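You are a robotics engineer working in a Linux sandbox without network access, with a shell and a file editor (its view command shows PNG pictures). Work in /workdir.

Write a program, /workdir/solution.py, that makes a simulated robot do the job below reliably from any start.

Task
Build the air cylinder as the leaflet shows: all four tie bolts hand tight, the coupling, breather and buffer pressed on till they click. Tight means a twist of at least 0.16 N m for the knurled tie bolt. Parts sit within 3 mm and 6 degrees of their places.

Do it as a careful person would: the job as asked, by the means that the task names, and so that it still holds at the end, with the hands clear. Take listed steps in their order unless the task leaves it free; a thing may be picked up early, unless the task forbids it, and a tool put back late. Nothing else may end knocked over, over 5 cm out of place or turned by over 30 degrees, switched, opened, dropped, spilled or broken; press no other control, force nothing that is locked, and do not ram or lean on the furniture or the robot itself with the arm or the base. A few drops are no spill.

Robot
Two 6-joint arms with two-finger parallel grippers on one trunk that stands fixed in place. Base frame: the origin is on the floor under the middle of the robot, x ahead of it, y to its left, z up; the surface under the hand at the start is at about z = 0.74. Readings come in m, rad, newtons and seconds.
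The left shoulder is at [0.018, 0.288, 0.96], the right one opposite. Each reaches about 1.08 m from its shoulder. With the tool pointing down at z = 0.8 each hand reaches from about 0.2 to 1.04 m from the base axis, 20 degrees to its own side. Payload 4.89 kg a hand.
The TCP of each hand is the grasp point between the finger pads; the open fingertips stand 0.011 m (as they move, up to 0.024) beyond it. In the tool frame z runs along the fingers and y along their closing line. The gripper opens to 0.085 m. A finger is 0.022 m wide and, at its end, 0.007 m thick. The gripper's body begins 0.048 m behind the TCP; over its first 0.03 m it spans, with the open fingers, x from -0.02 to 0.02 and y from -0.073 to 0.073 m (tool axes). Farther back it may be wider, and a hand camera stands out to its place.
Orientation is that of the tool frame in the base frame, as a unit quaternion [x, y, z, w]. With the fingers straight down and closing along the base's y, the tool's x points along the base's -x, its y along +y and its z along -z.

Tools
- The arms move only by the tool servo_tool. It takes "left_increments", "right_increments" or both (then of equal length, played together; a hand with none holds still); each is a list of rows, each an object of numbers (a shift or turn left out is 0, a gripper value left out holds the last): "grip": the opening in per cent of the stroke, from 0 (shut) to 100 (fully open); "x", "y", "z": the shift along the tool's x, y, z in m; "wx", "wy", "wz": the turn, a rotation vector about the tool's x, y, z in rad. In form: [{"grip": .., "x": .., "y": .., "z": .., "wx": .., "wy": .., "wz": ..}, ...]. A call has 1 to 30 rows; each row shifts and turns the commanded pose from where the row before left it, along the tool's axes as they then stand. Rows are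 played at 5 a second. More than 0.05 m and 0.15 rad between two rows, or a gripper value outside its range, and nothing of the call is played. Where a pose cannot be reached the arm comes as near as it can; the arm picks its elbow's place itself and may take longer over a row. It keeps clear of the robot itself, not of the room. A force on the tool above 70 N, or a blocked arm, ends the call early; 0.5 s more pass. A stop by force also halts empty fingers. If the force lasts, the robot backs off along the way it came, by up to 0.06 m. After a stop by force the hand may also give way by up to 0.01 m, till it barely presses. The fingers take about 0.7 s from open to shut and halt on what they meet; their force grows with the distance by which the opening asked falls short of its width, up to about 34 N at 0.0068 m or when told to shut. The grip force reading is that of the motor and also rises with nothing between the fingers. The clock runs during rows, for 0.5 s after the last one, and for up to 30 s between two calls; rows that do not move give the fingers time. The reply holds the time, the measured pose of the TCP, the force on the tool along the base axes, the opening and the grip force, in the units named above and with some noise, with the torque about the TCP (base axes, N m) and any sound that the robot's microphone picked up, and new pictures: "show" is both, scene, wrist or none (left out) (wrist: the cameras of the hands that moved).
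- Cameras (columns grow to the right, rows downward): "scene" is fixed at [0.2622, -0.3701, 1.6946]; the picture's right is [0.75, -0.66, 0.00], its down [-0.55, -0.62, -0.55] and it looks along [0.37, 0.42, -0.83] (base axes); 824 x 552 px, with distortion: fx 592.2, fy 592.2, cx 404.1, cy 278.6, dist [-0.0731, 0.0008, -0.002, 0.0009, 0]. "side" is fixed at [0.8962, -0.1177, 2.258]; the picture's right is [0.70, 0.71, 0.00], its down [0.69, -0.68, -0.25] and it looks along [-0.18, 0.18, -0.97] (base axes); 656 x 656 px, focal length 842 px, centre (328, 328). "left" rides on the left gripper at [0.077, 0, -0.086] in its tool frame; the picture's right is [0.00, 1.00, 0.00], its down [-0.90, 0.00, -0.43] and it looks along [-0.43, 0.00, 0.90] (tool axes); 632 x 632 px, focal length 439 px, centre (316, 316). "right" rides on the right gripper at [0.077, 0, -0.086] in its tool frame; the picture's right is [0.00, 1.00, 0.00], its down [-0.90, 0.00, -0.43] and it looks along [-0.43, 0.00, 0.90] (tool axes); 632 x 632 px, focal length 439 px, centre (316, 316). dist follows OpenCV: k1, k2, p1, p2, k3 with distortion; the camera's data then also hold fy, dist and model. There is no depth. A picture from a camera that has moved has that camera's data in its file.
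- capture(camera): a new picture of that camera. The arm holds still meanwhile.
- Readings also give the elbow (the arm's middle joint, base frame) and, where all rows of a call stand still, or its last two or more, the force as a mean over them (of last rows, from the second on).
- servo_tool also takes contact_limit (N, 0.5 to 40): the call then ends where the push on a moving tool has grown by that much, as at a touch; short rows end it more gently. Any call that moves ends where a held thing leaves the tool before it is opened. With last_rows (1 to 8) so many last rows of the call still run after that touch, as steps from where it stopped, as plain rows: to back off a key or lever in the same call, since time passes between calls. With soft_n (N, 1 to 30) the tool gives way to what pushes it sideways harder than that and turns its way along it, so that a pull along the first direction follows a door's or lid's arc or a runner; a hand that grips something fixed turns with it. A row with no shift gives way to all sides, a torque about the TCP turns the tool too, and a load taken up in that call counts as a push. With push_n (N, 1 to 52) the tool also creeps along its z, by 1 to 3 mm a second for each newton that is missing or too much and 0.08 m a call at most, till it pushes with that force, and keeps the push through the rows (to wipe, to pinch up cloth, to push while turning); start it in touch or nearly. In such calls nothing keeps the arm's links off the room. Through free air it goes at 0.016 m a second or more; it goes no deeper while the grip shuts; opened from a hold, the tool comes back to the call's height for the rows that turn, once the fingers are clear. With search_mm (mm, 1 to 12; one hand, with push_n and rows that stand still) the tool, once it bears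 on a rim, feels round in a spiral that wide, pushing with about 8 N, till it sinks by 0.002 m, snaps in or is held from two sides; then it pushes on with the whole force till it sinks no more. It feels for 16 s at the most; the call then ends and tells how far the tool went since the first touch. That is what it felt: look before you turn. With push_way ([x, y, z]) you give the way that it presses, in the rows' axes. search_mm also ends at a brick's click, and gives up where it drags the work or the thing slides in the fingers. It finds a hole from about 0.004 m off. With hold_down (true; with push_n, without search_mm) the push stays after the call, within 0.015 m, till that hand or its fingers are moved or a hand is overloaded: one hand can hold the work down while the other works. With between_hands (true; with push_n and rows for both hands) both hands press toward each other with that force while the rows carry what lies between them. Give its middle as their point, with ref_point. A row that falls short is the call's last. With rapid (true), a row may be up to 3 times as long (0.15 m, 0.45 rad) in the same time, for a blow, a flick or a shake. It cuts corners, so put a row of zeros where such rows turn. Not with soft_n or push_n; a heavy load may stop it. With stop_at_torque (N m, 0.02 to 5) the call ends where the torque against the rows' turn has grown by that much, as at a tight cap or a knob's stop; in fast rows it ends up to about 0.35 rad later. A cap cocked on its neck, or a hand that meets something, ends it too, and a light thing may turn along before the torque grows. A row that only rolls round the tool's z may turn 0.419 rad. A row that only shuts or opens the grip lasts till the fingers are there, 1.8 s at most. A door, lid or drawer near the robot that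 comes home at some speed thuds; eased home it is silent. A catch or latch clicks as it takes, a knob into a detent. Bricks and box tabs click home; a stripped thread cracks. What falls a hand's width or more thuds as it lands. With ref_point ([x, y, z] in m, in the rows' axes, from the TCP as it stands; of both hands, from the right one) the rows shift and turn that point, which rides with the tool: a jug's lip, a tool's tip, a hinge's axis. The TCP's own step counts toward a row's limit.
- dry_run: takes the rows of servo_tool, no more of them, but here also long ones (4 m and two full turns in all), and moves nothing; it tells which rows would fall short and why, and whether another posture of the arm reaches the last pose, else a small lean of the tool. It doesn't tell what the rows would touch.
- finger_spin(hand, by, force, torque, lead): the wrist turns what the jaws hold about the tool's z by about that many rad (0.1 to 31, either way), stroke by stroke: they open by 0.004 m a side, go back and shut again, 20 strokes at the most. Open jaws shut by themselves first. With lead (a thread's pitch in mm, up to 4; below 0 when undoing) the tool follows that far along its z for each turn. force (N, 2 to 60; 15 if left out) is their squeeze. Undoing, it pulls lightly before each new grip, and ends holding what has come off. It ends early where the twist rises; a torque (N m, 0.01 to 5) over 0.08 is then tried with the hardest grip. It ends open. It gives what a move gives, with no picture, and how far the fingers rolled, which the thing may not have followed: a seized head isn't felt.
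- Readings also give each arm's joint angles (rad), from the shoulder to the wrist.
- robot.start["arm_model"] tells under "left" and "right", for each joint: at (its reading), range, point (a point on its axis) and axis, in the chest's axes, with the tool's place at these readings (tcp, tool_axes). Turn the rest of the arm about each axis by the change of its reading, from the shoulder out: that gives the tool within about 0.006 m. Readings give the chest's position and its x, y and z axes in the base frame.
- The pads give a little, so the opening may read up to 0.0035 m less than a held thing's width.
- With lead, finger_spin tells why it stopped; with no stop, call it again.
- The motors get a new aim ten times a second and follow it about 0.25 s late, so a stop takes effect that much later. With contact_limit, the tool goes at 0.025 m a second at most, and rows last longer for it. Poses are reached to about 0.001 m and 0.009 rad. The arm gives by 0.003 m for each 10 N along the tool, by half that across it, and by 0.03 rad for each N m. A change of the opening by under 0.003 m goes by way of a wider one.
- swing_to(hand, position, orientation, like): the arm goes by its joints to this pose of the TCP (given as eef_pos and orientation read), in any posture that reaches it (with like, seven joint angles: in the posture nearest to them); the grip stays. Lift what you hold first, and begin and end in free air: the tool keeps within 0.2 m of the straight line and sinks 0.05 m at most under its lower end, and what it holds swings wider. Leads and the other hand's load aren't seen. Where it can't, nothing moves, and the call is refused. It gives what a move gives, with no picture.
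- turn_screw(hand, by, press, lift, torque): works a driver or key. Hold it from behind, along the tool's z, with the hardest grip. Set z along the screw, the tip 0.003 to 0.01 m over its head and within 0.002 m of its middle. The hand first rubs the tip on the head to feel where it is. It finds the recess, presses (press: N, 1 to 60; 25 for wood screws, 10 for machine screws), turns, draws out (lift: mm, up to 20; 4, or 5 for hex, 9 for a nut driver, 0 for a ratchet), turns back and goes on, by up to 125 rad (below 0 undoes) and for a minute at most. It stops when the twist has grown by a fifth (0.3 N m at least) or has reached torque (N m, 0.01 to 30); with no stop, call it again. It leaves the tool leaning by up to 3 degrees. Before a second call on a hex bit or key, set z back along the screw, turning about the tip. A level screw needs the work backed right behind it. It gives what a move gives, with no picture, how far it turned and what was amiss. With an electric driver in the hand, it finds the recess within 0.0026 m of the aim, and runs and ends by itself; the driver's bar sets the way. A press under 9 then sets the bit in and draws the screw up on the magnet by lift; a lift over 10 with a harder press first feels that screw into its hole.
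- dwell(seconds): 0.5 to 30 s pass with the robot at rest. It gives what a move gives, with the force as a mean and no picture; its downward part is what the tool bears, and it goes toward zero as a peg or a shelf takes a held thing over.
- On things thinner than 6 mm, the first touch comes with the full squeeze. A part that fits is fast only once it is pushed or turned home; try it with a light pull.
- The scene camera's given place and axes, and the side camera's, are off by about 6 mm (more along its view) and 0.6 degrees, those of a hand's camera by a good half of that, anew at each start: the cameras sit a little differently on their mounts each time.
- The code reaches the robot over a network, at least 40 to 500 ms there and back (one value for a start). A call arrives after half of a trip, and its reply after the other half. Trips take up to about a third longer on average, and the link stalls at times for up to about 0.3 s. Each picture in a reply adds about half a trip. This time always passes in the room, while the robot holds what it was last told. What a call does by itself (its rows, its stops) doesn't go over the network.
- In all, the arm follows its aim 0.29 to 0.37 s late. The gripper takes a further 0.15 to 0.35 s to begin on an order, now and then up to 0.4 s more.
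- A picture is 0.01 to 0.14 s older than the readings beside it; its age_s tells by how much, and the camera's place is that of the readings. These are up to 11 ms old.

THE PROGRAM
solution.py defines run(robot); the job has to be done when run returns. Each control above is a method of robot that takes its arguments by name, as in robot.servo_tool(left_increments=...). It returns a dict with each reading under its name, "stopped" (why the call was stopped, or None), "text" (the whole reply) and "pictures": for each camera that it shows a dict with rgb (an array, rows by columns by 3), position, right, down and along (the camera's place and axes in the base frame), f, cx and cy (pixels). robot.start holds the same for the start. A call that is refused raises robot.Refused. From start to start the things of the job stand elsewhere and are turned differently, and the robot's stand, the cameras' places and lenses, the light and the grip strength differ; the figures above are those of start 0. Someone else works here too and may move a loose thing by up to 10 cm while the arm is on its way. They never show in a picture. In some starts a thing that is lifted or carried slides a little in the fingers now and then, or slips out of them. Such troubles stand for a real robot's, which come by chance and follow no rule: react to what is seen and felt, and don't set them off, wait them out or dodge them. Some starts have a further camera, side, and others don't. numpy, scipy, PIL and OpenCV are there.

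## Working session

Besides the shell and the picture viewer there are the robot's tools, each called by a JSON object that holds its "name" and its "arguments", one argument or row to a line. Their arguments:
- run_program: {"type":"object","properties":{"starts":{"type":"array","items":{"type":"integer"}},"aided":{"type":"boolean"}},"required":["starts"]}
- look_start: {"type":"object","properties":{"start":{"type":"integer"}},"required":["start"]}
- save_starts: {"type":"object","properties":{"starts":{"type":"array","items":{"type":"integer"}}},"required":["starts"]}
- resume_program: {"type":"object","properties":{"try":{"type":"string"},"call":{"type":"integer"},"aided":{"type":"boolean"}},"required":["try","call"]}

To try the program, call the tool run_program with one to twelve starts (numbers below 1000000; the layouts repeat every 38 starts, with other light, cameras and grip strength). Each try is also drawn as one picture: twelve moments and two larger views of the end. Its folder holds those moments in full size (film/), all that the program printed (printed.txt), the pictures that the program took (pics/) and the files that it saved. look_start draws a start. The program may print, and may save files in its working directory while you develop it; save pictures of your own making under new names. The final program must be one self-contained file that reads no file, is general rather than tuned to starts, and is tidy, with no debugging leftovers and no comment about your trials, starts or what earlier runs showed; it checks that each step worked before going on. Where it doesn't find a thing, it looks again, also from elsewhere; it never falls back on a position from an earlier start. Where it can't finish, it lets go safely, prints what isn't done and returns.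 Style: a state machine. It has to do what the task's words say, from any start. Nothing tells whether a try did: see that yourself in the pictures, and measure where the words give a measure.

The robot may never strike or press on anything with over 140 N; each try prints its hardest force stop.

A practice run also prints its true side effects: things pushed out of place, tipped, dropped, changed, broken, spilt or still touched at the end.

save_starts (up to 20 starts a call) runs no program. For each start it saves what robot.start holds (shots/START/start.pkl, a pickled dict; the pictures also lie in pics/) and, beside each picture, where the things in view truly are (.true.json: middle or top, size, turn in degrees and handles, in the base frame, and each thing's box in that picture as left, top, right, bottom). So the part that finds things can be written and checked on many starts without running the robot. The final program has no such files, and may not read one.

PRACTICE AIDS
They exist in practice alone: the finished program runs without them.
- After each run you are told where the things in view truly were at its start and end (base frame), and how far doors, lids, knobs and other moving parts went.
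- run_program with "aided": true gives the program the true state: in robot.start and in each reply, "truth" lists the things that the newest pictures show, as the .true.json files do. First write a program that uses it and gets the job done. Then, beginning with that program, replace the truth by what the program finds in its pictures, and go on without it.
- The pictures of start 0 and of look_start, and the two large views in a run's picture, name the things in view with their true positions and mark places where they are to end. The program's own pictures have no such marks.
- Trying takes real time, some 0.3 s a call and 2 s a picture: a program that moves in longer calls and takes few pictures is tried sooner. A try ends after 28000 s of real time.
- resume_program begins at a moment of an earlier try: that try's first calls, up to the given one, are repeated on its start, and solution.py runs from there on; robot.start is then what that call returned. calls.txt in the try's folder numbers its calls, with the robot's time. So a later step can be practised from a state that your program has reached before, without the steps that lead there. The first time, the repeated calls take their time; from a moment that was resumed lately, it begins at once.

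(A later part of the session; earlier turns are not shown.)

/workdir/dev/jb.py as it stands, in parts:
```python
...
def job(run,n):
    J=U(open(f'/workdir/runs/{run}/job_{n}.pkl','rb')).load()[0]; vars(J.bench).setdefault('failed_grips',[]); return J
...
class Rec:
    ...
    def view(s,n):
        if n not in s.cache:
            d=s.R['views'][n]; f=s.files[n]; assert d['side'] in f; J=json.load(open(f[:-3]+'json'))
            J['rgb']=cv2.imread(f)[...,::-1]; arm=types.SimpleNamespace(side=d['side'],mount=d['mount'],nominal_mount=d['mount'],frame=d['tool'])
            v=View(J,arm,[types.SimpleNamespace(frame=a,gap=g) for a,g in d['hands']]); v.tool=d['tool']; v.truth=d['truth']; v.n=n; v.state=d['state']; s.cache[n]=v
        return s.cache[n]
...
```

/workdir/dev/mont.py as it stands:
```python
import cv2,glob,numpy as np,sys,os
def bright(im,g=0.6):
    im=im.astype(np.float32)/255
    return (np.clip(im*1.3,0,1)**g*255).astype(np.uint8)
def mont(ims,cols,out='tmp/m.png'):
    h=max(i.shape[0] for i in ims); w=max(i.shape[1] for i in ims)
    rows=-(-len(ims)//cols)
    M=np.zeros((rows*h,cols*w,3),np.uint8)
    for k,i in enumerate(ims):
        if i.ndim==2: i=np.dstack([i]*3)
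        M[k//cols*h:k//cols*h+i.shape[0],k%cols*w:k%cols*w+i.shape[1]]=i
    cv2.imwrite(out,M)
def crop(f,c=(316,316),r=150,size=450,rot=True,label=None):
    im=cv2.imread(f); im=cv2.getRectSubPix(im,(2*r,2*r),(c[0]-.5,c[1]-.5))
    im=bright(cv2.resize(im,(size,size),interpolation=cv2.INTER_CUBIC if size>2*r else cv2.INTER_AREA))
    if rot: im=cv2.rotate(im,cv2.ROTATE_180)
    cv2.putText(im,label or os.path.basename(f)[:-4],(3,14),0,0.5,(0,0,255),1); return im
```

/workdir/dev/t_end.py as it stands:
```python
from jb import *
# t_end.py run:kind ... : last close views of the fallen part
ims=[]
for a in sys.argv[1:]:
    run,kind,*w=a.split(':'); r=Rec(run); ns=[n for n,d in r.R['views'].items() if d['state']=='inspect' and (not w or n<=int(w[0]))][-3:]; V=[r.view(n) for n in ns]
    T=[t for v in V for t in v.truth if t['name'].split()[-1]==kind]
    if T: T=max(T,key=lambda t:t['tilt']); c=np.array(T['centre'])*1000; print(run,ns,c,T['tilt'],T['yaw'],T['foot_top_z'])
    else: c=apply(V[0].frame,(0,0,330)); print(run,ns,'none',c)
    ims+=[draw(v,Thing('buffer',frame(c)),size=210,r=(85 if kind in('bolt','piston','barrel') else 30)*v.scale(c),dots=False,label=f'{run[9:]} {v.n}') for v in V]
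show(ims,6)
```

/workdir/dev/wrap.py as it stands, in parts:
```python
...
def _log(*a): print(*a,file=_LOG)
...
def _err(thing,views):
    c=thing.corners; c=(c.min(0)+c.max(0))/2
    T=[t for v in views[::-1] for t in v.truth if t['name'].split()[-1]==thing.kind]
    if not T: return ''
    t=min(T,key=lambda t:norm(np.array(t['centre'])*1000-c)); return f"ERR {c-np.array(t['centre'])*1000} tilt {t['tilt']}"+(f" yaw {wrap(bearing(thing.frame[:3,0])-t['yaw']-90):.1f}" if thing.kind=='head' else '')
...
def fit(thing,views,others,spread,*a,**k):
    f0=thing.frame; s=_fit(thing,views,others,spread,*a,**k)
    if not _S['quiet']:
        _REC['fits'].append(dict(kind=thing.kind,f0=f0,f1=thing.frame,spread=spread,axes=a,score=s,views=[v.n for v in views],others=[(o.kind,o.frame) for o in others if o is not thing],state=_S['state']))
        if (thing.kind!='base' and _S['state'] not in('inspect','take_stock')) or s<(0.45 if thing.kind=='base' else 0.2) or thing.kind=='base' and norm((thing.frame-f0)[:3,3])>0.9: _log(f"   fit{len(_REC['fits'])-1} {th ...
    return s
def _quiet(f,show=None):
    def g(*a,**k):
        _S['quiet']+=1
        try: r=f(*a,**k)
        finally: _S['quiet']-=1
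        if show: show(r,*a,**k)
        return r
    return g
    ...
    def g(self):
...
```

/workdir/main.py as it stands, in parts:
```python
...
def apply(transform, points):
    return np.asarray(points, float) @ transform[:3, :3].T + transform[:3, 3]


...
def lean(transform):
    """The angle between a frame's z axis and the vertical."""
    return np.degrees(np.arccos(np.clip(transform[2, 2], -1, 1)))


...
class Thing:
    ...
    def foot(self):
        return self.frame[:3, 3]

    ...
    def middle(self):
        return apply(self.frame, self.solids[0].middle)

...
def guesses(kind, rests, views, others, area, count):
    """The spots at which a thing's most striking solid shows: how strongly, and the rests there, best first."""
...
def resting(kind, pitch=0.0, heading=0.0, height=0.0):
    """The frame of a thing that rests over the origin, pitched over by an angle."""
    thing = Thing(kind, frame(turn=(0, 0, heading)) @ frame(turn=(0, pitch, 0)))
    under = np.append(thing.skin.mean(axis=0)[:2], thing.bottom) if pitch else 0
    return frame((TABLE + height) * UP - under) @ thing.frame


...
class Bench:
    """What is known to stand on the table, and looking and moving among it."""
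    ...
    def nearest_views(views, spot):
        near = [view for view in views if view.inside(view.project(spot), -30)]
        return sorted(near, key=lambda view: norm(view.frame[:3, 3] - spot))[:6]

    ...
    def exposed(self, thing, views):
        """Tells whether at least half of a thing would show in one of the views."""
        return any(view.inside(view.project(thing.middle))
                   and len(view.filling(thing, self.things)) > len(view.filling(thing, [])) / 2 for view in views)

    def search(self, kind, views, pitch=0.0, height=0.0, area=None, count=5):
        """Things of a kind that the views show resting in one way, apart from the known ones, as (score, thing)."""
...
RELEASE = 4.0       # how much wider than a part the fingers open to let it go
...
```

{"name": "run_program", "arguments": {
  "starts": [0,2,3,7,9,10,13,16,19,24],
  "aided": true
}}

```text
start 0: the program ran to its end; ended at 1164 s after 494 calls; force stops 0; side effects: none; picture: runs/022_start0/film.png
truly, at the start (base frame, m): cushion ring middle [0.692, -0.249, 0.766], turned -84.0 degrees; cylinder barrel middle [0.652, 0.037, 0.782], turned -165.0 degrees; piston middle [0.641, 0.288, 0.798], turned -4.0 degrees; stop tube middle [0.671, 0.462, 0.751], turned 80.0 degrees; return spring middle [0.675, 0.383, 0.767], turned 155.0 degrees; cylinder head middle [0.817, 0.457, 0.755], turned -24.0 degrees; rod bush middle [0.894, -0.043, 0.748], turned 3.0 degrees; knurled tie bolt middle [0.816, -0.161, 0.81], turned -96.0 degrees; knurled tie bolt middle [0.813, -0.211, 0.81], turned -96.0 degrees; knurled tie bolt middle [0.807, -0.263, 0.81], turned -96.0 degrees; knurled tie bolt middle [0.802, -0.311, 0.81], turned -96.0 degrees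; inlet coupling middle [0.671, -0.051, 0.758], turned 125.0 degrees; breather middle [0.65, -0.378, 0.755], turned 5.0 degrees; rod buffer middle [0.766, -0.088, 0.748], turned -147.0 degrees; fittings board middle [0.689, -0.224, 0.754], turned -84.0 degrees; bolt stand middle [0.809, -0.237, 0.765], turned -96.0 degrees
truly, at the end (base frame, m): cushion ring middle [0.805, 0.05, 0.775], turned -80.0 degrees; cylinder barrel middle [0.805, 0.05, 0.808], turned -155.0 degrees; piston middle [0.805, 0.05, 0.835], turned -12.0 degrees; stop tube middle [0.805, 0.051, 0.802], turned 46.0 degrees; return spring middle [0.804, 0.052, 0.818], turned 140.0 degrees; cylinder head middle [0.805, 0.05, 0.86], turned -90.0 degrees; rod bush middle [0.805, 0.05, 0.871], turned 22.0 degrees; knurled tie bolt middle [0.835, 0.08, 0.829], turned -121.0 degrees; knurled tie bolt middle [0.775, 0.02, 0.829], turned -116.0 degrees; knurled tie bolt middle [0.835, 0.02, 0.829], turned -156.0 degrees; knurled tie bolt middle [0.775, 0.08, 0.829], turned -135.0 degrees; inlet coupling middle [0.751, 0.049, 0.774], turned 148.0 degrees; breather middle [0.774, 0.05, 0.868], turned 100.0 degrees; rod buffer middle [0.805, 0.05, 0.892], turned -108.0 degrees
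The air cylinder is built.

start 2: the program ran to its end; ended at 2248 s after 931 calls; force stops 0; side effects: none; picture: runs/022_start2/film.png
truly, at the start (base frame, m): cushion ring middle [0.774, -0.442, 0.766], turned -95.0 degrees; cylinder barrel middle [0.715, 0.041, 0.782], turned -111.0 degrees; piston middle [0.726, 0.176, 0.798], turned -11.0 degrees; stop tube middle [0.896, 0.014, 0.751], turned -159.0 degrees; return spring middle [0.805, 0.244, 0.767], turned 158.0 degrees; cylinder head middle [1.025, 0.115, 0.755], turned -93.0 degrees; rod bush middle [0.673, -0.31, 0.748], turned -145.0 degrees; knurled tie bolt middle [0.949, -0.329, 0.81], turned -106.0 degrees; knurled tie bolt middle [0.937, -0.378, 0.81], turned -106.0 degrees; knurled tie bolt middle [0.923, -0.429, 0.81], turned -106.0 degrees; knurled tie bolt middle [0.91, -0.474, 0.81], turned -106.0 degrees; inlet coupling middle [0.956, -0.205, 0.758], turned 158.0 degrees; breather middle [0.863, -0.574, 0.755], turned -85.0 degrees; rod buffer middle [0.82, 0.019, 0.748], turned 92.0 degrees; fittings board middle [0.776, -0.418, 0.754], turned -95.0 degrees; cylinder base middle [0.85, -0.1, 0.758], turned -90.0 degrees
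truly, at the end (base frame, m): cushion ring middle [0.855, -0.1, 0.774], turned -74.0 degrees; cylinder barrel middle [0.855, -0.1, 0.808], turned -125.0 degrees; piston middle [0.855, -0.1, 0.835], turned -31.0 degrees; stop tube middle [0.854, -0.1, 0.802], turned 178.0 degrees; return spring middle [0.853, -0.098, 0.818], turned -127.0 degrees; cylinder head middle [0.855, -0.1, 0.86], turned -90.0 degrees; rod bush middle [0.855, -0.1, 0.871], turned 50.0 degrees; knurled tie bolt middle [0.885, -0.07, 0.829], turned -126.0 degrees; knurled tie bolt middle [0.825, -0.13, 0.829], turned -116.0 degrees; knurled tie bolt middle [0.885, -0.13, 0.829], turned -91.0 degrees; knurled tie bolt middle [0.825, -0.07, 0.829], turned -126.0 degrees; inlet coupling middle [0.801, -0.1, 0.773], turned 166.0 degrees; breather middle [0.824, -0.1, 0.868], turned 99.0 degrees; rod buffer middle [0.855, -0.1, 0.892], turned 92.0 degrees
Setback: the barrel slipped out of the fingers
Setback: the spring slipped out of the fingers
Setback: the bush slipped out of the fingers
Setback: the bolt slipped out of the fingers
Setback: the breather slipped out of the fingers
The air cylinder is built.

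start 3: the program ran to its end; ended at 2234 s after 835 calls; force stops 0; side effects: none; picture: runs/022_start3/film.png
truly, at the start (base frame, m): cushion ring middle [0.741, -0.196, 0.766], turned -86.0 degrees; cylinder barrel middle [0.805, 0.41, 0.782], turned -136.0 degrees; piston middle [0.729, 0.245, 0.798], turned 138.0 degrees; stop tube middle [0.958, 0.232, 0.751], turned -96.0 degrees; return spring middle [0.813, 0.565, 0.767], turned 50.0 degrees; cylinder head middle [0.947, 0.454, 0.755], turned -153.0 degrees; rod bush middle [0.908, -0.036, 0.748], turned 45.0 degrees; knurled tie bolt middle [0.894, -0.123, 0.81], turned -101.0 degrees; knurled tie bolt middle [0.886, -0.173, 0.81], turned -101.0 degrees; knurled tie bolt middle [0.875, -0.224, 0.81], turned -101.0 degrees; knurled tie bolt middle [0.866, -0.271, 0.81], turned -101.0 degrees; inlet coupling middle [0.969, -0.218, 0.758], turned 131.0 degrees; breather middle [0.659, -0.167, 0.755], turned -121.0 degrees; rod buffer middle [0.819, 0.226, 0.748], turned -76.0 degrees; fittings board middle [0.739, -0.171, 0.754], turned -86.0 degrees; cylinder base middle [0.85, 0.1, 0.758], turned -90.0 degrees
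truly, at the end (base frame, m): cushion ring middle [0.855, 0.1, 0.774], turned -98.0 degrees; cylinder barrel middle [0.855, 0.099, 0.808], turned -156.0 degrees; piston middle [0.856, 0.099, 0.835], turned 128.0 degrees; stop tube middle [0.856, 0.099, 0.802], turned -173.0 degrees; return spring middle [0.857, 0.099, 0.818], turned 27.0 degrees; cylinder head middle [0.855, 0.099, 0.86], turned -90.0 degrees; rod bush middle [0.856, 0.099, 0.871], turned 56.0 degrees; knurled tie bolt middle [0.959, 0.094, 0.747], turned -157.0 degrees; knurled tie bolt middle [0.885, 0.129, 0.829], turned -131.0 degrees; knurled tie bolt middle [0.825, 0.069, 0.829], turned -101.0 degrees; knurled tie bolt middle [0.865, -0.273, 0.81], turned -80.0 degrees; inlet coupling middle [0.801, 0.099, 0.773], turned -1.0 degrees; breather middle [0.659, -0.167, 0.755], turned -121.0 degrees; rod buffer middle [0.819, 0.226, 0.748], turned -76.0 degrees
Setback: the coupling slipped out of the fingers
Setback: the ring slipped out of the fingers
Setback: the tube slipped out of the fingers
Setback: the bolt slipped out of the fingers
Setback: the base is not in sight
Setback: the base is not in sight
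Setback: the base is not in sight
Setback: the base is not in sight
Setback: the base is not in sight
Not done: fitting the bolt, fitting the bolt, fitting the breather, fitting the buffer

start 7: the program crashed; ended at 3266 s after 1198 calls; force stops 0; side effects: none; picture: runs/022_start7/film.png
truly, at the start (base frame, m): cushion ring middle [0.716, -0.356, 0.766], turned -93.0 degrees; cylinder barrel middle [0.95, -0.015, 0.782], turned 14.0 degrees; piston middle [0.634, 0.2, 0.798], turned 150.0 degrees; stop tube middle [0.79, 0.161, 0.751], turned 70.0 degrees; return spring middle [0.785, 0.235, 0.767], turned 94.0 degrees; cylinder head middle [0.769, 0.389, 0.755], turned 22.0 degrees; rod bush middle [0.611, -0.052, 0.748], turned 54.0 degrees; knurled tie bolt middle [0.81, -0.213, 0.81], turned -92.0 degrees; knurled tie bolt middle [0.81, -0.263, 0.81], turned -92.0 degrees; knurled tie bolt middle [0.807, -0.315, 0.81], turned -92.0 degrees; knurled tie bolt middle [0.805, -0.363, 0.81], turned -92.0 degrees; inlet coupling middle [0.692, -0.173, 0.758], turned -84.0 degrees; breather middle [0.97, -0.376, 0.755], turned -112.0 degrees; rod buffer middle [0.959, -0.271, 0.748], turned 74.0 degrees; fittings board middle [0.718, -0.331, 0.754], turned -93.0 degrees; bolt stand middle [0.808, -0.289, 0.765], turned -92.0 degrees
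truly, at the end (base frame, m): cushion ring middle [0.804, -0.001, 0.774], turned -82.0 degrees; cylinder barrel middle [0.805, 0.0, 0.808], turned 13.0 degrees; piston middle [0.805, 0.0, 0.835], turned 21.0 degrees; stop tube middle [0.804, 0.0, 0.802], turned 33.0 degrees; return spring middle [0.805, 0.001, 0.818], turned 86.0 degrees; cylinder head middle [0.804, 0.0, 0.86], turned -90.0 degrees; rod bush middle [0.804, 0.0, 0.871], turned -58.0 degrees; knurled tie bolt middle [0.835, 0.03, 0.829], turned -123.0 degrees; knurled tie bolt middle [0.775, -0.03, 0.829], turned -112.0 degrees; knurled tie bolt middle [0.835, -0.03, 0.829], turned -153.0 degrees; knurled tie bolt middle [0.775, 0.03, 0.829], turned -54.0 degrees; inlet coupling middle [0.751, 0.0, 0.773], turned -79.0 degrees; breather middle [0.773, 0.0, 0.868], turned 169.0 degrees; rod buffer middle [0.805, 0.0, 0.892], turned 68.0 degrees; cylinder base middle [0.8, 0.0, 0.758], turned -90.0 degrees; bolt stand middle [0.808, -0.29, 0.765], turned -92.0 degrees
Setback: the coupling slipped out of the fingers
Setback: the piston slipped out of the fingers
Setback: the piston slipped out of the fingers
Setback: the head slipped out of the fingers
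Setback: the bush slipped out of the fingers
Setback: the bush is not in its place
Setback: the bush cannot be gripped where it is
Setback: the bush cannot be gripped where it is
Setback: the bolt slipped out of the fingers
Setback: the breather is not under the hand
Setback: the buffer slipped out of the fingers
Traceback (most recent call last):
  File "solution.py", line 1927, in run
    job.run()
    ~~~~~~~^^
  File "solution.py", line 1396, in run
    state = state()
  File "solution.py", line 1901, in g
    try: r=f(self)
           ~^^^^^^
  File "solution.py", line 1828, in withdraw
    self.bench.park_all()
    ~~~~~~~~~~~~~~~~~~~^^
  File "solution.py", line 1137, in park_all
    self.park(arm)
    ~~~~~~~~~^^^^^
  File "solution.py", line 1124, in park
    self.travel(arm, arm.rest, ease=False)
    ~~~~~~~~~~~^^^^^^^^^^^^^^^^^^^^^^^^^^^
  File "solution.py", line 1951, in travel
    tr(self,arm,goal,ease)
    ~~^^^^^^^^^^^^^^^^^^^^
  File "solution.py", line 1117, in travel
    arrived = arm.move(*self.route(arm, np.array(goal, float), step), step=step, ease=ease)
  File "solution.py", line 842, in move
    arrived = self.play(poses, **options)
  File "solution.py", line 828, in play
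    reply = self.servo([rows[i] for i in chunk], **options)
  File "solution.py", line 1850, in servo
    if _time.time()-_S['t0']>LIMIT: raise SystemError('watchdog')
                                    ^^^^^^^^^^^^^^^^^^^^^^^^^^^^^
SystemError: watchdog

start 9: the program ran to its end; ended at 1482 s after 584 calls; force stops 0; side effects: none; picture: runs/022_start9/film.png
truly, at the start (base frame, m): cushion ring middle [0.822, -0.406, 0.766], turned -94.0 degrees; cylinder barrel middle [0.913, 0.181, 0.782], turned -20.0 degrees; piston middle [0.821, 0.122, 0.798], turned 31.0 degrees; stop tube middle [0.741, 0.327, 0.751], turned -91.0 degrees; return spring middle [0.763, 0.28, 0.767], turned -139.0 degrees; cylinder head middle [1.1, 0.273, 0.755], turned 89.0 degrees; rod bush middle [0.785, -0.147, 0.748], turned 122.0 degrees; knurled tie bolt middle [0.925, -0.304, 0.81], turned -93.0 degrees; knurled tie bolt middle [0.924, -0.354, 0.81], turned -93.0 degrees; knurled tie bolt middle [0.922, -0.406, 0.81], turned -93.0 degrees; knurled tie bolt middle [0.92, -0.454, 0.81], turned -93.0 degrees; inlet coupling middle [0.731, 0.003, 0.758], turned 68.0 degrees; breather middle [0.736, -0.139, 0.755], turned -146.0 degrees; rod buffer middle [0.961, -0.22, 0.748], turned 99.0 degrees; fittings board middle [0.824, -0.381, 0.754], turned -94.0 degrees
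truly, at the end (base frame, m): cushion ring middle [0.905, -0.051, 0.774], turned -74.0 degrees; cylinder barrel middle [0.905, -0.051, 0.808], turned -20.0 degrees; piston middle [0.905, -0.051, 0.835], turned 10.0 degrees; stop tube middle [0.905, -0.051, 0.802], turned -96.0 degrees; return spring middle [0.906, -0.049, 0.818], turned -155.0 degrees; cylinder head middle [0.905, -0.051, 0.86], turned -90.0 degrees; rod bush middle [0.905, -0.051, 0.871], turned 123.0 degrees; knurled tie bolt middle [0.935, -0.021, 0.829], turned -123.0 degrees; knurled tie bolt middle [0.875, -0.08, 0.829], turned -113.0 degrees; knurled tie bolt middle [0.935, -0.081, 0.829], turned -153.0 degrees; knurled tie bolt middle [0.875, -0.02, 0.829], turned -63.0 degrees; inlet coupling middle [0.851, -0.05, 0.773], turned 59.0 degrees; breather middle [0.874, -0.051, 0.868], turned -90.0 degrees; rod buffer middle [0.905, -0.051, 0.892], turned 79.0 degrees
Setback: the head slipped out of the fingers
The air cylinder is built.

start 10: the program ran to its end; ended at 2358 s after 892 calls; force stops 0; side effects: none; picture: runs/022_start10/film.png
truly, at the start (base frame, m): cushion ring middle [0.741, -0.235, 0.766], turned -87.0 degrees; cylinder barrel middle [0.85, 0.568, 0.782], turned -18.0 degrees; piston middle [0.939, 0.234, 0.798], turned -56.0 degrees; stop tube middle [0.674, 0.226, 0.751], turned -85.0 degrees; return spring middle [0.803, 0.328, 0.767], turned 132.0 degrees; cylinder head middle [0.896, 0.335, 0.755], turned -121.0 degrees; rod bush middle [0.931, -0.056, 0.748], turned 125.0 degrees; knurled tie bolt middle [0.878, -0.157, 0.81], turned -100.0 degrees; knurled tie bolt middle [0.87, -0.207, 0.81], turned -100.0 degrees; knurled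 tie bolt middle [0.861, -0.258, 0.81], turned -100.0 degrees; knurled tie bolt middle [0.852, -0.305, 0.81], turned -100.0 degrees; inlet coupling middle [0.766, -0.04, 0.758], turned 44.0 degrees; breather middle [1.002, 0.02, 0.755], turned 9.0 degrees; rod buffer middle [0.703, 0.123, 0.748], turned 125.0 degrees; fittings board middle [0.74, -0.21, 0.754], turned -87.0 degrees; cylinder base middle [0.85, 0.1, 0.758], turned -90.0 degrees
truly, at the end (base frame, m): cushion ring middle [0.856, 0.099, 0.774], turned -89.0 degrees; cylinder barrel middle [0.856, 0.099, 0.808], turned -45.0 degrees; piston middle [0.856, 0.099, 0.835], turned -68.0 degrees; stop tube middle [0.856, 0.099, 0.802], turned -71.0 degrees; return spring middle [0.853, 0.099, 0.818], turned 114.0 degrees; cylinder head middle [0.856, 0.099, 0.86], turned -91.0 degrees; rod bush middle [0.856, 0.099, 0.871], turned -124.0 degrees; knurled tie bolt middle [0.886, 0.129, 0.829], turned -141.0 degrees; knurled tie bolt middle [0.825, 0.069, 0.829], turned -109.0 degrees; knurled tie bolt middle [0.885, 0.069, 0.829], turned -150.0 degrees; knurled tie bolt middle [0.826, 0.129, 0.829], turned -80.0 degrees; inlet coupling middle [0.802, 0.1, 0.773], turned 28.0 degrees; breather middle [0.825, 0.099, 0.868], turned -180.0 degrees; rod buffer middle [0.856, 0.099, 0.892], turned 121.0 degrees
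Setback: the coupling slipped out of the fingers
Setback: the barrel is not under the hand
Setback: the head slipped out of the fingers
Setback: the bush slipped out of the fingers
Setback: the breather slipped out of the fingers
Setback: the buffer slipped out of the fingers
The air cylinder is built.

start 13: the program ran to its end; ended at 2806 s after 1088 calls; force stops 0; side effects: none; picture: runs/022_start13/film.png
truly, at the start (base frame, m): cushion ring middle [0.693, -0.122, 0.766], turned -89.0 degrees; cylinder barrel middle [0.625, 0.377, 0.782], turned 21.0 degrees; piston middle [0.87, 0.383, 0.798], turned -60.0 degrees; stop tube middle [0.652, 0.19, 0.751], turned 65.0 degrees; return spring middle [0.715, 0.504, 0.767], turned -54.0 degrees; cylinder head middle [0.953, 0.493, 0.755], turned -42.0 degrees; rod bush middle [0.825, -0.219, 0.748], turned 177.0 degrees; knurled tie bolt middle [0.826, -0.002, 0.81], turned -92.0 degrees; knurled tie bolt middle [0.826, -0.052, 0.81], turned -92.0 degrees; knurled tie bolt middle [0.823, -0.104, 0.81], turned -92.0 degrees; knurled tie bolt middle [0.822, -0.152, 0.81], turned -92.0 degrees; inlet coupling middle [0.913, 0.174, 0.758], turned -5.0 degrees; breather middle [0.912, 0.031, 0.755], turned 39.0 degrees; rod buffer middle [0.654, 0.265, 0.748], turned 39.0 degrees; fittings board middle [0.693, -0.097, 0.754], turned -89.0 degrees; bolt stand middle [0.824, -0.078, 0.765], turned -92.0 degrees
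truly, at the end (base frame, m): cushion ring middle [0.805, 0.2, 0.774], turned -68.0 degrees; cylinder barrel middle [0.805, 0.2, 0.808], turned -3.0 degrees; piston middle [0.805, 0.2, 0.835], turned -80.0 degrees; stop tube middle [0.805, 0.2, 0.802], turned 136.0 degrees; return spring middle [0.806, 0.201, 0.818], turned 91.0 degrees; cylinder head middle [0.805, 0.2, 0.86], turned -90.0 degrees; rod bush middle [0.805, 0.2, 0.871], turned 173.0 degrees; knurled tie bolt middle [0.838, 0.364, 0.747], turned -48.0 degrees; knurled tie bolt middle [0.826, -0.052, 0.81], turned -92.0 degrees; knurled tie bolt middle [0.823, -0.104, 0.81], turned -92.0 degrees; knurled tie bolt middle [0.822, -0.152, 0.81], turned -92.0 degrees; inlet coupling middle [0.751, 0.2, 0.773], turned -33.0 degrees; breather middle [0.912, 0.031, 0.755], turned 39.0 degrees; rod buffer middle [0.654, 0.265, 0.748], turned 39.0 degrees
Setback: the coupling slipped out of the fingers
Setback: the coupling is not in its place
Setback: the coupling slipped out of the fingers
Setback: the coupling is not in its place
Setback: the coupling slipped out of the fingers
Setback: the barrel slipped out of the fingers
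Setback: the tube slipped out of the fingers
Setback: the spring slipped out of the fingers
Setback: the spring cannot be gripped where it is
Setback: the bush slipped out of the fingers
Setback: the bolt slipped out of the fingers
Setback: the base is not in sight
Setback: the base is not in sight
Setback: the base is not in sight
Setback: the base is not in sight
Setback: the bolt slipped out of the fingers
Setback: the bolt is not in its place
Not done: fitting the bolt, fitting the bolt, fitting the bolt, fitting the bolt, fitting the breather, fitting the buffer

start 16: the program ran to its end; ended at 2283 s after 789 calls; force stops 0; side effects: none; picture: runs/022_start16/film.png
truly, at the start (base frame, m): cushion ring middle [0.666, -0.272, 0.766], turned -86.0 degrees; cylinder barrel middle [0.691, 0.239, 0.782], turned 137.0 degrees; piston middle [0.826, 0.39, 0.798], turned -134.0 degrees; stop tube middle [0.755, 0.208, 0.751], turned -4.0 degrees; return spring middle [0.627, 0.485, 0.767], turned 143.0 degrees; cylinder head middle [0.664, 0.053, 0.755], turned -26.0 degrees; rod bush middle [0.907, -0.348, 0.748], turned -97.0 degrees; knurled tie bolt middle [0.822, -0.15, 0.81], turned -95.0 degrees; knurled tie bolt middle [0.82, -0.2, 0.81], turned -95.0 degrees; knurled tie bolt middle [0.815, -0.252, 0.81], turned -95.0 degrees; knurled tie bolt middle [0.812, -0.3, 0.81], turned -95.0 degrees; inlet coupling middle [0.952, -0.24, 0.758], turned 92.0 degrees; breather middle [0.689, -0.034, 0.755], turned 19.0 degrees; rod buffer middle [0.786, -0.363, 0.748], turned 98.0 degrees; fittings board middle [0.664, -0.247, 0.754], turned -86.0 degrees; cylinder base middle [0.8, 0.05, 0.758], turned -90.0 degrees
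truly, at the end (base frame, m): cushion ring middle [0.805, 0.05, 0.775], turned -76.0 degrees; cylinder barrel middle [0.805, 0.05, 0.808], turned 136.0 degrees; piston middle [0.805, 0.05, 0.835], turned -144.0 degrees; stop tube middle [0.806, 0.051, 0.802], turned -4.0 degrees; return spring middle [0.806, 0.05, 0.818], turned 118.0 degrees; cylinder head middle [0.805, 0.05, 0.86], turned -92.0 degrees; rod bush middle [0.805, 0.05, 0.871], turned -78.0 degrees; knurled tie bolt middle [0.998, 0.061, 0.747], turned 62.0 degrees; knurled tie bolt middle [0.82, -0.2, 0.81], turned -95.0 degrees; knurled tie bolt middle [0.815, -0.252, 0.81], turned -95.0 degrees; knurled tie bolt middle [0.812, -0.3, 0.81], turned -95.0 degrees; inlet coupling middle [0.751, 0.05, 0.773], turned 101.0 degrees; breather middle [0.689, -0.034, 0.755], turned 19.0 degrees; rod buffer middle [0.786, -0.363, 0.748], turned 98.0 degrees; fittings board middle [0.664, -0.247, 0.754], turned -86.0 degrees
Setback: the piston slipped out of the fingers
Setback: the head slipped out of the fingers
Setback: the bolt slipped out of the fingers
Setback: the bolt cannot be gripped where it is
Setback: the bolt cannot be gripped where it is
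Setback: the bolt cannot be gripped where it is
Setback: the bolt cannot be gripped where it is
Setback: the bolt cannot be gripped where it is
Setback: the bolt cannot be gripped where it is
Setback: the bolt cannot be gripped where it is
Setback: the bolt cannot be gripped where it is
Setback: the bolt cannot be gripped where it is
Not done: fitting the bolt, fitting the bolt, fitting the bolt, fitting the bolt, fitting the breather, fitting the buffer

start 19: the program crashed; ended at 3181 s after 958 calls; force stops 0; side effects: cy bolt0 on the floor; picture: runs/022_start19/film.png
truly, at the start (base frame, m): cushion ring middle [0.781, -0.444, 0.766], turned -94.0 degrees; cylinder barrel middle [0.74, -0.059, 0.782], turned 98.0 degrees; piston middle [0.702, 0.247, 0.798], turned 1.0 degrees; stop tube middle [0.796, 0.027, 0.751], turned 7.0 degrees; return spring middle [0.959, 0.018, 0.767], turned 45.0 degrees; cylinder head middle [0.907, 0.189, 0.755], turned -175.0 degrees; rod bush middle [0.707, -0.512, 0.748], turned 0.0 degrees; knurled tie bolt middle [0.897, -0.337, 0.81], turned -98.0 degrees; knurled tie bolt middle [0.891, -0.387, 0.81], turned -98.0 degrees; knurled tie bolt middle [0.884, -0.438, 0.81], turned -98.0 degrees; knurled tie bolt middle [0.877, -0.486, 0.81], turned -98.0 degrees; inlet coupling middle [0.742, -0.174, 0.758], turned -35.0 degrees; breather middle [0.923, -0.281, 0.755], turned 115.0 degrees; rod buffer middle [0.964, -0.096, 0.748], turned -118.0 degrees; fittings board middle [0.782, -0.419, 0.754], turned -94.0 degrees; cylinder base middle [0.85, -0.1, 0.758], turned -90.0 degrees
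truly, at the end (base frame, m): cushion ring middle [0.855, -0.1, 0.774], turned -74.0 degrees; cylinder barrel middle [0.856, -0.1, 0.808], turned 89.0 degrees; piston middle [0.856, -0.1, 0.835], turned -29.0 degrees; stop tube middle [0.856, -0.1, 0.802], turned 6.0 degrees; return spring middle [0.857, -0.1, 0.818], turned 56.0 degrees; cylinder head middle [0.856, -0.1, 0.86], turned -90.0 degrees; rod bush middle [0.856, -0.1, 0.871], turned 54.0 degrees; knurled tie bolt middle [0.52, 0.119, 0.007], turned -151.0 degrees; knurled tie bolt middle [0.885, -0.07, 0.829], turned -79.0 degrees; knurled tie bolt middle [0.825, -0.13, 0.829], turned -118.0 degrees; knurled tie bolt middle [0.885, -0.13, 0.829], turned -119.0 degrees; inlet coupling middle [0.801, -0.1, 0.773], turned -58.0 degrees; breather middle [0.923, -0.281, 0.755], turned 115.0 degrees; rod buffer middle [0.964, -0.096, 0.748], turned -117.0 degrees
Setback: the coupling slipped out of the fingers
Setback: the bush slipped out of the fingers
Setback: the bolt slipped out of the fingers
Setback: the bolt is no longer where it was
Setback: the bolt is no longer where it was
Setback: the bolt slipped out of the fingers
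Setback: the bolt is not in sight
Setback: the bolt is not in sight
Setback: the bolt is not in sight
Setback: the bolt is not in sight
Setback: the bolt is not in sight
Setback: the bolt is not in sight
Setback: the bolt is not in sight
Setback: the bolt is not in sight
Setback: the bolt is not in sight
Traceback (most recent call last):
  File "solution.py", line 1927, in run
    job.run()
    ~~~~~~~^^
  File "solution.py", line 1396, in run
    state = state()
  File "solution.py", line 1901, in g
    try: r=f(self)
           ~^^^^^^
  File "solution.py", line 1760, in recover
    arm.grip(arm.gap + 8)
    ~~~~~~~~^^^^^^^^^^^^^
  File "solution.py", line 857, in grip
    self.servo([{'grip': float(np.clip(100 * gap / STROKE, 0, 100))}, {}, {}])
    ~~~~~~~~~~^^^^^^^^^^^^^^^^^^^^^^^^^^^^^^^^^^^^^^^^^^^^^^^^^^^^^^^^^^^^^^^^
  File "solution.py", line 1850, in servo
    if _time.time()-_S['t0']>LIMIT: raise SystemError('watchdog')
                                    ^^^^^^^^^^^^^^^^^^^^^^^^^^^^^
SystemError: watchdog

start 24: the program crashed; ended at 2781 s after 959 calls; force stops 0; side effects: none; picture: runs/022_start24/film.png
truly, at the start (base frame, m): cushion ring middle [0.738, -0.052, 0.766], turned -103.0 degrees; cylinder barrel middle [0.795, 0.505, 0.782], turned -166.0 degrees; piston middle [0.698, 0.445, 0.798], turned 178.0 degrees; stop tube middle [0.947, 0.214, 0.751], turned -66.0 degrees; return spring middle [0.833, 0.361, 0.767], turned 89.0 degrees; cylinder head middle [0.658, 0.326, 0.755], turned 179.0 degrees; rod bush middle [0.809, -0.223, 0.748], turned -177.0 degrees; knurled tie bolt middle [0.864, 0.013, 0.81], turned -93.0 degrees; knurled tie bolt middle [0.863, -0.037, 0.81], turned -93.0 degrees; knurled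 tie bolt middle [0.86, -0.089, 0.81], turned -93.0 degrees; knurled tie bolt middle [0.857, -0.137, 0.81], turned -93.0 degrees; inlet coupling middle [0.844, 0.082, 0.758], turned 11.0 degrees; breather middle [0.851, -0.216, 0.755], turned 130.0 degrees; rod buffer middle [0.661, 0.13, 0.748], turned 170.0 degrees; cylinder base middle [0.8, 0.2, 0.758], turned -90.0 degrees; fittings board middle [0.744, -0.028, 0.754], turned -103.0 degrees
truly, at the end (base frame, m): cushion ring middle [0.805, 0.199, 0.774], turned -92.0 degrees; cylinder barrel middle [0.806, 0.2, 0.808], turned 167.0 degrees; piston middle [0.806, 0.2, 0.835], turned 167.0 degrees; stop tube middle [0.806, 0.2, 0.802], turned -44.0 degrees; return spring middle [0.807, 0.2, 0.818], turned 69.0 degrees; cylinder head middle [0.805, 0.2, 0.86], turned -90.0 degrees; rod bush middle [0.806, 0.2, 0.871], turned 42.0 degrees; knurled tie bolt middle [0.921, 0.218, 0.752], turned -80.0 degrees; knurled tie bolt middle [0.835, 0.23, 0.829], turned -64.0 degrees; knurled tie bolt middle [0.775, 0.17, 0.829], turned -103.0 degrees; knurled tie bolt middle [0.835, 0.17, 0.829], turned -74.0 degrees; inlet coupling middle [0.751, 0.2, 0.773], turned 11.0 degrees; breather middle [0.851, -0.216, 0.755], turned 130.0 degrees; rod buffer middle [0.661, 0.13, 0.748], turned 170.0 degrees; fittings board middle [0.744, -0.028, 0.754], turned -103.0 degrees; bolt stand middle [0.861, -0.063, 0.765], turned -93.0 degrees
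Setback: the barrel slipped out of the fingers
Setback: the piston slipped out of the fingers
Setback: the bush slipped out of the fingers
Setback: the bush slipped out of the fingers
Setback: the bolt slipped out of the fingers
Setback: the bolt is no longer where it was
Setback: the bolt is no longer where it was
Setback: the bolt is no longer where it was
Setback: the bolt is not under the hand
Setback: the bolt is not under the hand
Setback: the bolt is not under the hand
Traceback (most recent call last):
  File "solution.py", line 1927, in run
    job.run()
    ~~~~~~~^^
  File "solution.py", line 1396, in run
    state = state()
  File "solution.py", line 1901, in g
    try: r=f(self)
           ~^^^^^^
  File "solution.py", line 1498, in survey
    visit(arm, ((660, 300), (660, 100), (850, 100), (850, 300)))
    ~~~~~^^^^^^^^^^^^^^^^^^^^^^^^^^^^^^^^^^^^^^^^^^^^^^^^^^^^^^^
  File "solution.py", line 1493, in visit
    bench.travel(arm, (x + turn, arm.sign * y, 1040, turn, (x - 790) / 13, 0))
    ~~~~~~~~~~~~^^^^^^^^^^^^^^^^^^^^^^^^^^^^^^^^^^^^^^^^^^^^^^^^^^^^^^^^^^^^^^
  File "solution.py", line 1951, in travel
    tr(self,arm,goal,ease)
    ~~^^^^^^^^^^^^^^^^^^^^
  File "solution.py", line 1117, in travel
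    arrived = arm.move(*self.route(arm, np.array(goal, float), step), step=step, ease=ease)
  File "solution.py", line 842, in move
    arrived = self.play(poses, **options)
  File "solution.py", line 828, in play
    reply = self.servo([rows[i] for i in chunk], **options)
  File "solution.py", line 1850, in servo
    if _time.time()-_S['t0']>LIMIT: raise SystemError('watchdog')
                                    ^^^^^^^^^^^^^^^^^^^^^^^^^^^^^
SystemError: watchdog
```

```bash
cd /workdir; W=135 ./lg 022_start3 | grep -B9 -m1 'base is not in sight' | grep -v '^[A-Z]'; echo; W=140 ./lg 022_start19 | awk '/AFTER_SLIP bolt/{n++} n==1' | grep 'cand bolt\|plan\|TROUB\|left the\|^CARRY\|^SET' | tail -7; echo; W=140 ./lg 022_start24 | awk '/AFTER_SLIP bolt/{n++} n==1' | grep 'cand bolt\|plan\|TROUB\|^INSP\|fit.*bolt' | sed -n '1,5p;16,24p'; cd dev; python t_end.py 022_start16:bolt 022_start24:bolt
```

```text
 plan right 25 10 0 
 fit917 bolt 0.70 at [864.9 -271.5 745.7] d [-0.3 0.3 0 ] lean 1.3 ERR [1 1.3 -0.3] tilt 1
 #665 r cl5 [862.8 -268.9 887.2 9.7 23.9 -0.1] F [-0.7 -0.3 -0.5] T0.01 gap 38.6
 fit918 bolt 0.76 at [864.7 -271.4 745.7] d [-0.2 0.1 0 ] lean 1.3 ERR [0.7 1.4 -0.3] tilt 1
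 #670 r {} [862.4 -270.3 886.7 10 24.1 0.2] F [0.1 0 0.1] T0.01 gap 21.9
 fit919 base 0.39 at [855.2 99.2 740 ] d [0.1 0 0 ] lean 0.0 ERR [0.2 0.2 1 ] tilt 0
!! TROUBLE Trouble('the base is not in sight')

 plan left 42 -78 -70 RELAY [927.8 -2.2 742.8] 86
SET_DOWN bolt #641 t=2061
 cand bolt 0.40 [880 -9 742.] L86 ERR [5.1 0.3 3.7] tilt 86;
 plan left 30 87 -30 
CARRY bolt #668 t=2139
 #670 l {} [739 -52.6 884.7 0.5 7.2 0.1] F [-0.1 -0.3 0.1] T-0.01 gap 0.0 r1 the held thing left the tool; the commanded pose is now the mea
!! TROUBLE Slip('the bolt slipped out of the fingers')

 cand bolt 0.59 [863 -36 746.] L0 ERR [0.1 1.3 0 ] tilt 1; 0.17 [987 209 744.] L87 ERR [2.7 0.6 -0.8] tilt 81; 0.12 [816 113 768.] L85 ERR [
INSPECT bolt #603 t=1534
 cand bolt
 fit540 bolt 0.20 at [915.7 -43.1 756.3] d [-4.8 -4.5 -4.2] lean 25.5 ERR [21.9 1.7 5.7] tilt 1
 fit541 bolt 0.18 at [820.5 -10.5 755.7] d [-1 -16.1 -5.7] lean 24.5 ERR [-16 9.1 5.4] tilt 1
 fit555 bolt 0.15 at [858.3 -102.9 774.6] d [8.4 8.1 1.7] lean 35.8 ERR [0.1 -25.5 18.7] tilt 1
 fit557 bolt 0.05 at [796.6 -16.9 775.2] d [11.2 12.4 0.6] lean 37.5 ERR [-26 5.4 18.3] tilt 1
 fit558 bolt 0.17 at [907.2 -98.8 770.4] d [-9.3 -4.4 -5 ] lean 38.4 ERR [18 -25.9 12.8] tilt 1
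 fit560 bolt 0.09 at [812.4 -94.6 772.8] d [4 1.2 -4.2] lean 39.3 ERR [-20.6 -23.6 14.7] tilt 1
 fit561 bolt 0.15 at [950 -34.1 782.5] d [5.3 -5.2 4.6] lean 46.0 ERR [38.5 0.2 19.7] tilt 1
 fit562 bolt 0.11 at [789.7 10.2 780.2] d [-7.8 -4.1 1.5] lean 45.2 ERR [-31.7 19.5 17.9] tilt 1
 fit563 bolt 0.16 at [856.6 -128.2 788 ] d [-21 -9.7 8.4] lean 49.5 ERR [2.8 11.7 22.4] tilt 1
 fit565 bolt 0.06 at [790.2 -48.9 780.4] d [9.5 9.3 -0.8] lean 40.8 ERR [-28.6 -1 21.2] tilt 1
 fit566 bolt 0.15 at [944.4 -84.2 789.2] d [4.9 -8.3 7.1] lean 50.8 ERR [36.1 -18.1 22.5] tilt 1
022_start16 [781, 783, 785] [998.  61. 747.] 86 62.0 [0.732, 0.763]
022_start24 [933, 935, 938] [921. 218. 752.] 81 -80.0 [0.728, 0.777]
```

View /workdir/tmp/m.png

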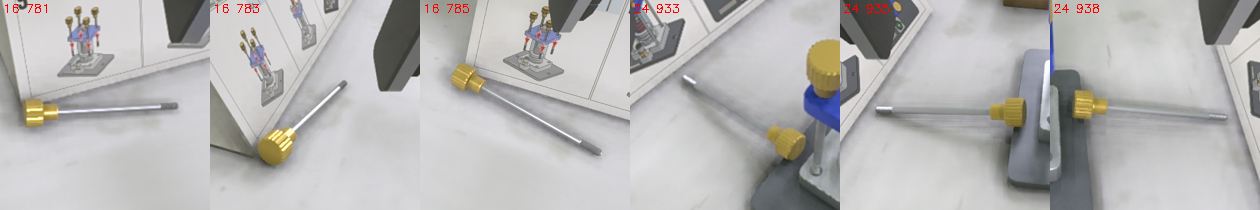

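```bash
cd /workdir && cat >> dev/wrap.py <<'EOF'
Bench.untangle=_quiet(Bench.untangle,lambda r,b,s,seed,v:_log(f'   untangle {s:.2f}>{r[0]:.2f}',r[1].foot.round(),f'L{lean(r[1].frame):.0f}',_err(r[1],v)))
EOF
cat > lq <<'EOF'
#!/bin/bash
W=${W:-125} /workdir/lg $1 | awk '/^[A-Z_]+ /&&!/^DROP/{s=$1} !(s=="INSPECT"&&/^ fit/)' | grep -v '^RECOVER\|^SURVEY\|^TAKE\|cand breather 0.[34]. \[[^]]*740\|^APPROACH\|^GRASP\|^CARRY\|^RELEASE' | awk '{k=$0; sub(/fit[0-9]*/,"",k)} k!=p{print} {p=k}' | sed "s/!! TROUBLE [A-Za-z]*('the/!!/"
EOF
chmod +x lq; ./lq 022_start24 | awk '/AFTER_SLIP bolt/{n++} n==1' | grep -B3 '!!' | grep -v '^--' | sed -n '1,16p' | cut -c1-110; echo; ./lq 022_start7 | awk '/AFTER_SLIP bush/{n++} n==1' | grep -v '^ fit\|^ #' | head -22 | cut -c1-100; echo;  ./lq 022_start13 | grep -B4 -A5 'spring cannot' | cut -c1-100
```

```text
 fit836 bolt 0.58 at [834.9 229.6 764.8] d [-0.2 -0.2 -0.2] lean 0.0 ERR [-0.1 -0.3 -0.2] tilt 0
INSPECT bolt #645 t=1676
 cand bolt
!! bolt is no longer where it was')
 fit1779 bolt 0.40 at [775.3 170.2 764.5] d [0.2 0.2 -0.5] lean 0.3 ERR [-0.1 -0 -0.5] tilt 0
INSPECT bolt #721 t=1932
 cand bolt
!! bolt is no longer where it was')
 fit2719 bolt 0.54 at [835 170.1 764.7] d [-0.3 0.1 -0.3] lean 0.2 ERR [0.2 -0.2 -0.3] tilt 0
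INSPECT bolt #798 t=2192
 cand bolt
!! bolt is no longer where it was')
 cand bolt 0.18 [792 136 753.] L86 ERR [1.5 16.1 -67.7] tilt 0; 0.14 [987 218 745.] L87 ERR [1.9 -5.6 -0.6] ti
 plan left 0 -158 110 RELAY [927.8 279.3 742.8] 86
 fit3562 bolt 0.00 at [982.6 216.5 742.7] d [-1 1.6 -0 ] lean 81.2 ERR [-2.2 4.4 4.4] tilt 81
!! bolt is not under the hand')

AFTER_SLIP bush #518 t=1413
EXAMINE bush #519 t=1415
!! bush is not in its place')
 cand bush 0.66 [752 -204 748.] L73 ERR [-1.3 0.9 1.7] tilt 73; 0.41 [746 -200 757.] L180 ERR [0.7 -
INSPECT bush #564 t=1535
 cand bush 0.74 [751 -204 748.] L74 ERR [-1.4 1.5 1.5] tilt 73; 0.48 [746 -200 757.] L180 ERR [0.9 -
!! bush cannot be gripped where it is')
 cand bush 0.72 [751 -205 749.] L73 ERR [-1.6 0.8 1.9] tilt 73; 0.42 [746 -200 757.] L180 ERR [0.9 -
INSPECT bush #605 t=1664
 cand bush 0.66 [752 -204 748.] L73 ERR [-0.9 1.5 1.2] tilt 73; 0.47 [746 -200 757.] L180 ERR [1.2 -
!! bush cannot be gripped where it is')
 cand bush 0.68 [751 -204 749.] L74 ERR [-1.6 0.9 1.9] tilt 73; 0.37 [746 -200 757.] L180 ERR [1.2 -
INSPECT bush #646 t=1796
 cand bush 0.73 [751 -204 748.] L73 ERR [-1.3 1.4 1.6] tilt 73; 0.50 [746 -200 757.] L180 ERR [1 -1.
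 plan left 0 -11 -70 RELAY [657 -129.5 748.2] 72
SET_DOWN bush #664 t=1872
INSPECT bush #674 t=1896
 cand bush 0.35 [655 -119 740.] L0 ERR [-0.7 2.6 -2.5] tilt 73; 0.32 [663 -113 749.] L73 ERR [-0.1 1
 plan right 30 104 20 RELAY [653 -103.7 740 ] 0
SET_DOWN bush #691 t=1951
INSPECT bush #700 t=1973
 cand bush 0.72 [653 -104 740.] L0 ERR [0 -0.4 0.5] tilt 0; 0.41 [662 -99 748.] L73 ERR [0.7 -0.9 4.

AFTER_SLIP spring #603 t=1518
 cand spring 0.56 [970 252 755.] L90 ERR [171.5 -128 -0.5] tilt 90; 0.52 [971 242 755.] L90 ERR [169
INSPECT spring #637 t=1597
 cand spring 0.33 [973 214 754.] L90 ERR [172.5 -112.5 -0.6] tilt 90; 0.25 [975 258 740.] L0 ERR [17
!! spring cannot be gripped where it is')
 cand spring 0.44 [818 373 755.] L91 ERR [2.3 -1.1 -0.6] tilt 90; 0.35 [976 252 740.] L0 ERR [176 -1
INSPECT spring #678 t=1728
 cand spring 0.54 [816 376 753.] L88 ERR [0.6 1.2 -1.1] tilt 90; 0.23 [746 224 764.] L90 ERR [-53.9 
 plan left 40 -125 -20 RELAY [799.1 370.4 740 ] 0
 fit904 spring 0.23 at [815.9 375.9 753.1] d [0 -0.2 0 ] lean 88.1 ERR [0.3 1.2 -1.1] tilt 90
```

```bash
cd /workdir/dev && cat > t_x.py <<'EOF'
from jb import *
run='022_start24'; J=job(run,603); r=Rec(run); B=J.bench
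print([(t.kind,t.middle.round().tolist(),round(lean(t.frame))) for t in J.loose if t.kind in('bolt','stand')])
ns=[k for k in r.R['views'] if k>603][:3]; V=[r.view(k) for k in ns]; print(ns,[apply(v.frame,(0,0,230)) for v in V[1:]])
p=min(J.loose,key=lambda t:norm(t.middle-apply(V[1].frame,(0,0,230)))); B.things.remove(p); a=p.middle[:2]+np.array([[-100],[100]])
print([(v,g[0][:3,3]) for v,g in guesses('bolt',[resting('bolt',0,0,6)],V,B.things,a,2)],len(B.nearest_views(V,np.append(a.mean(0),746))))
print([(s,t.foot,B.exposed(t,V)) for s,t in B.search('bolt',V,0,6,a,2)])
EOF
python t_x.py; cd ..; ./lq 022_start24 | awk '/INSPECT bolt #603/{n++} n==1' | head -5; ./lq 022_start13 | grep -B7 -A3 -m1 'coupling slipped' | cut -c1-120
```

```text
[('stand', [861.0, -63.0, 765.0], 0), ('bolt', [860.0, -90.0, 867.0], 0), ('bolt', [863.0, -36.0, 867.0], 0), ('bolt', [858.0, -136.0, 867.0], 0), ('bolt', [863.0, -36.0, 867.0], 0)]
[605, 607, 609] [array([862.3, -34.7, 866.8]), array([863.9, -34.7, 867.8])]
[(0.18417875468730927, array([860.,  62., 746.])), (0.1647213250398636, array([846., -74., 746.]))] 3
[]
INSPECT bolt #603 t=1534
 cand bolt
 plan left 10 -20 10 
 fit826 bolt 0.37 at [861.4 -37.8 745.5] d [-0 -0.1 0 ] lean 1.3 ERR [0.5 1 -0.4] tilt 1
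 #615 l cl5 [861.4 -35.6 884.8 -20.2 9.2 -0.1] F [0 0.4 0.5] T-0.02 gap 38.3
INSPECT coupling #50 t=130
 plan left 0 -20 -20 
 fit3 coupling 0.56 at [912.7 173.5 740 ] d [-0.2 -0.2 0 ] lean 0.0 ERR [-0.3 -0.5 0 ] tilt 0
 #57 l cl5 [912.3 174.4 781.8 -20.1 0 -0.2] F [-0.2 -0.1 -0.8] T0.02 gap 30.2
 fit4 coupling 0.51 at [912.3 173.7 740 ] d [-0.5 0.2 0 ] lean 0.0 ERR [-0.7 -0.3 0 ] tilt 0
 #64 l {} [912.8 173 784.1 -19.6 0 -0.2] F [-0.2 0 1.6] T0.02 gap 14.7
 #66 l {} [754.6 197.4 833.7 -19.6 0 -0.2] F [0.5 0.8 -0.4] T-0.01 gap 0.0 r12 the held thing left the tool; the command
!! coupling slipped out of the fingers')
AFTER_SLIP coupling #66 t=185
EXAMINE coupling #67 t=187
 fit6 coupling 0.05 at [751.2 198.8 757 ] d [0.2 -0.8 2 ] lean 0.3 ERR [-60.8 9.8 -15 ] tilt 0
```

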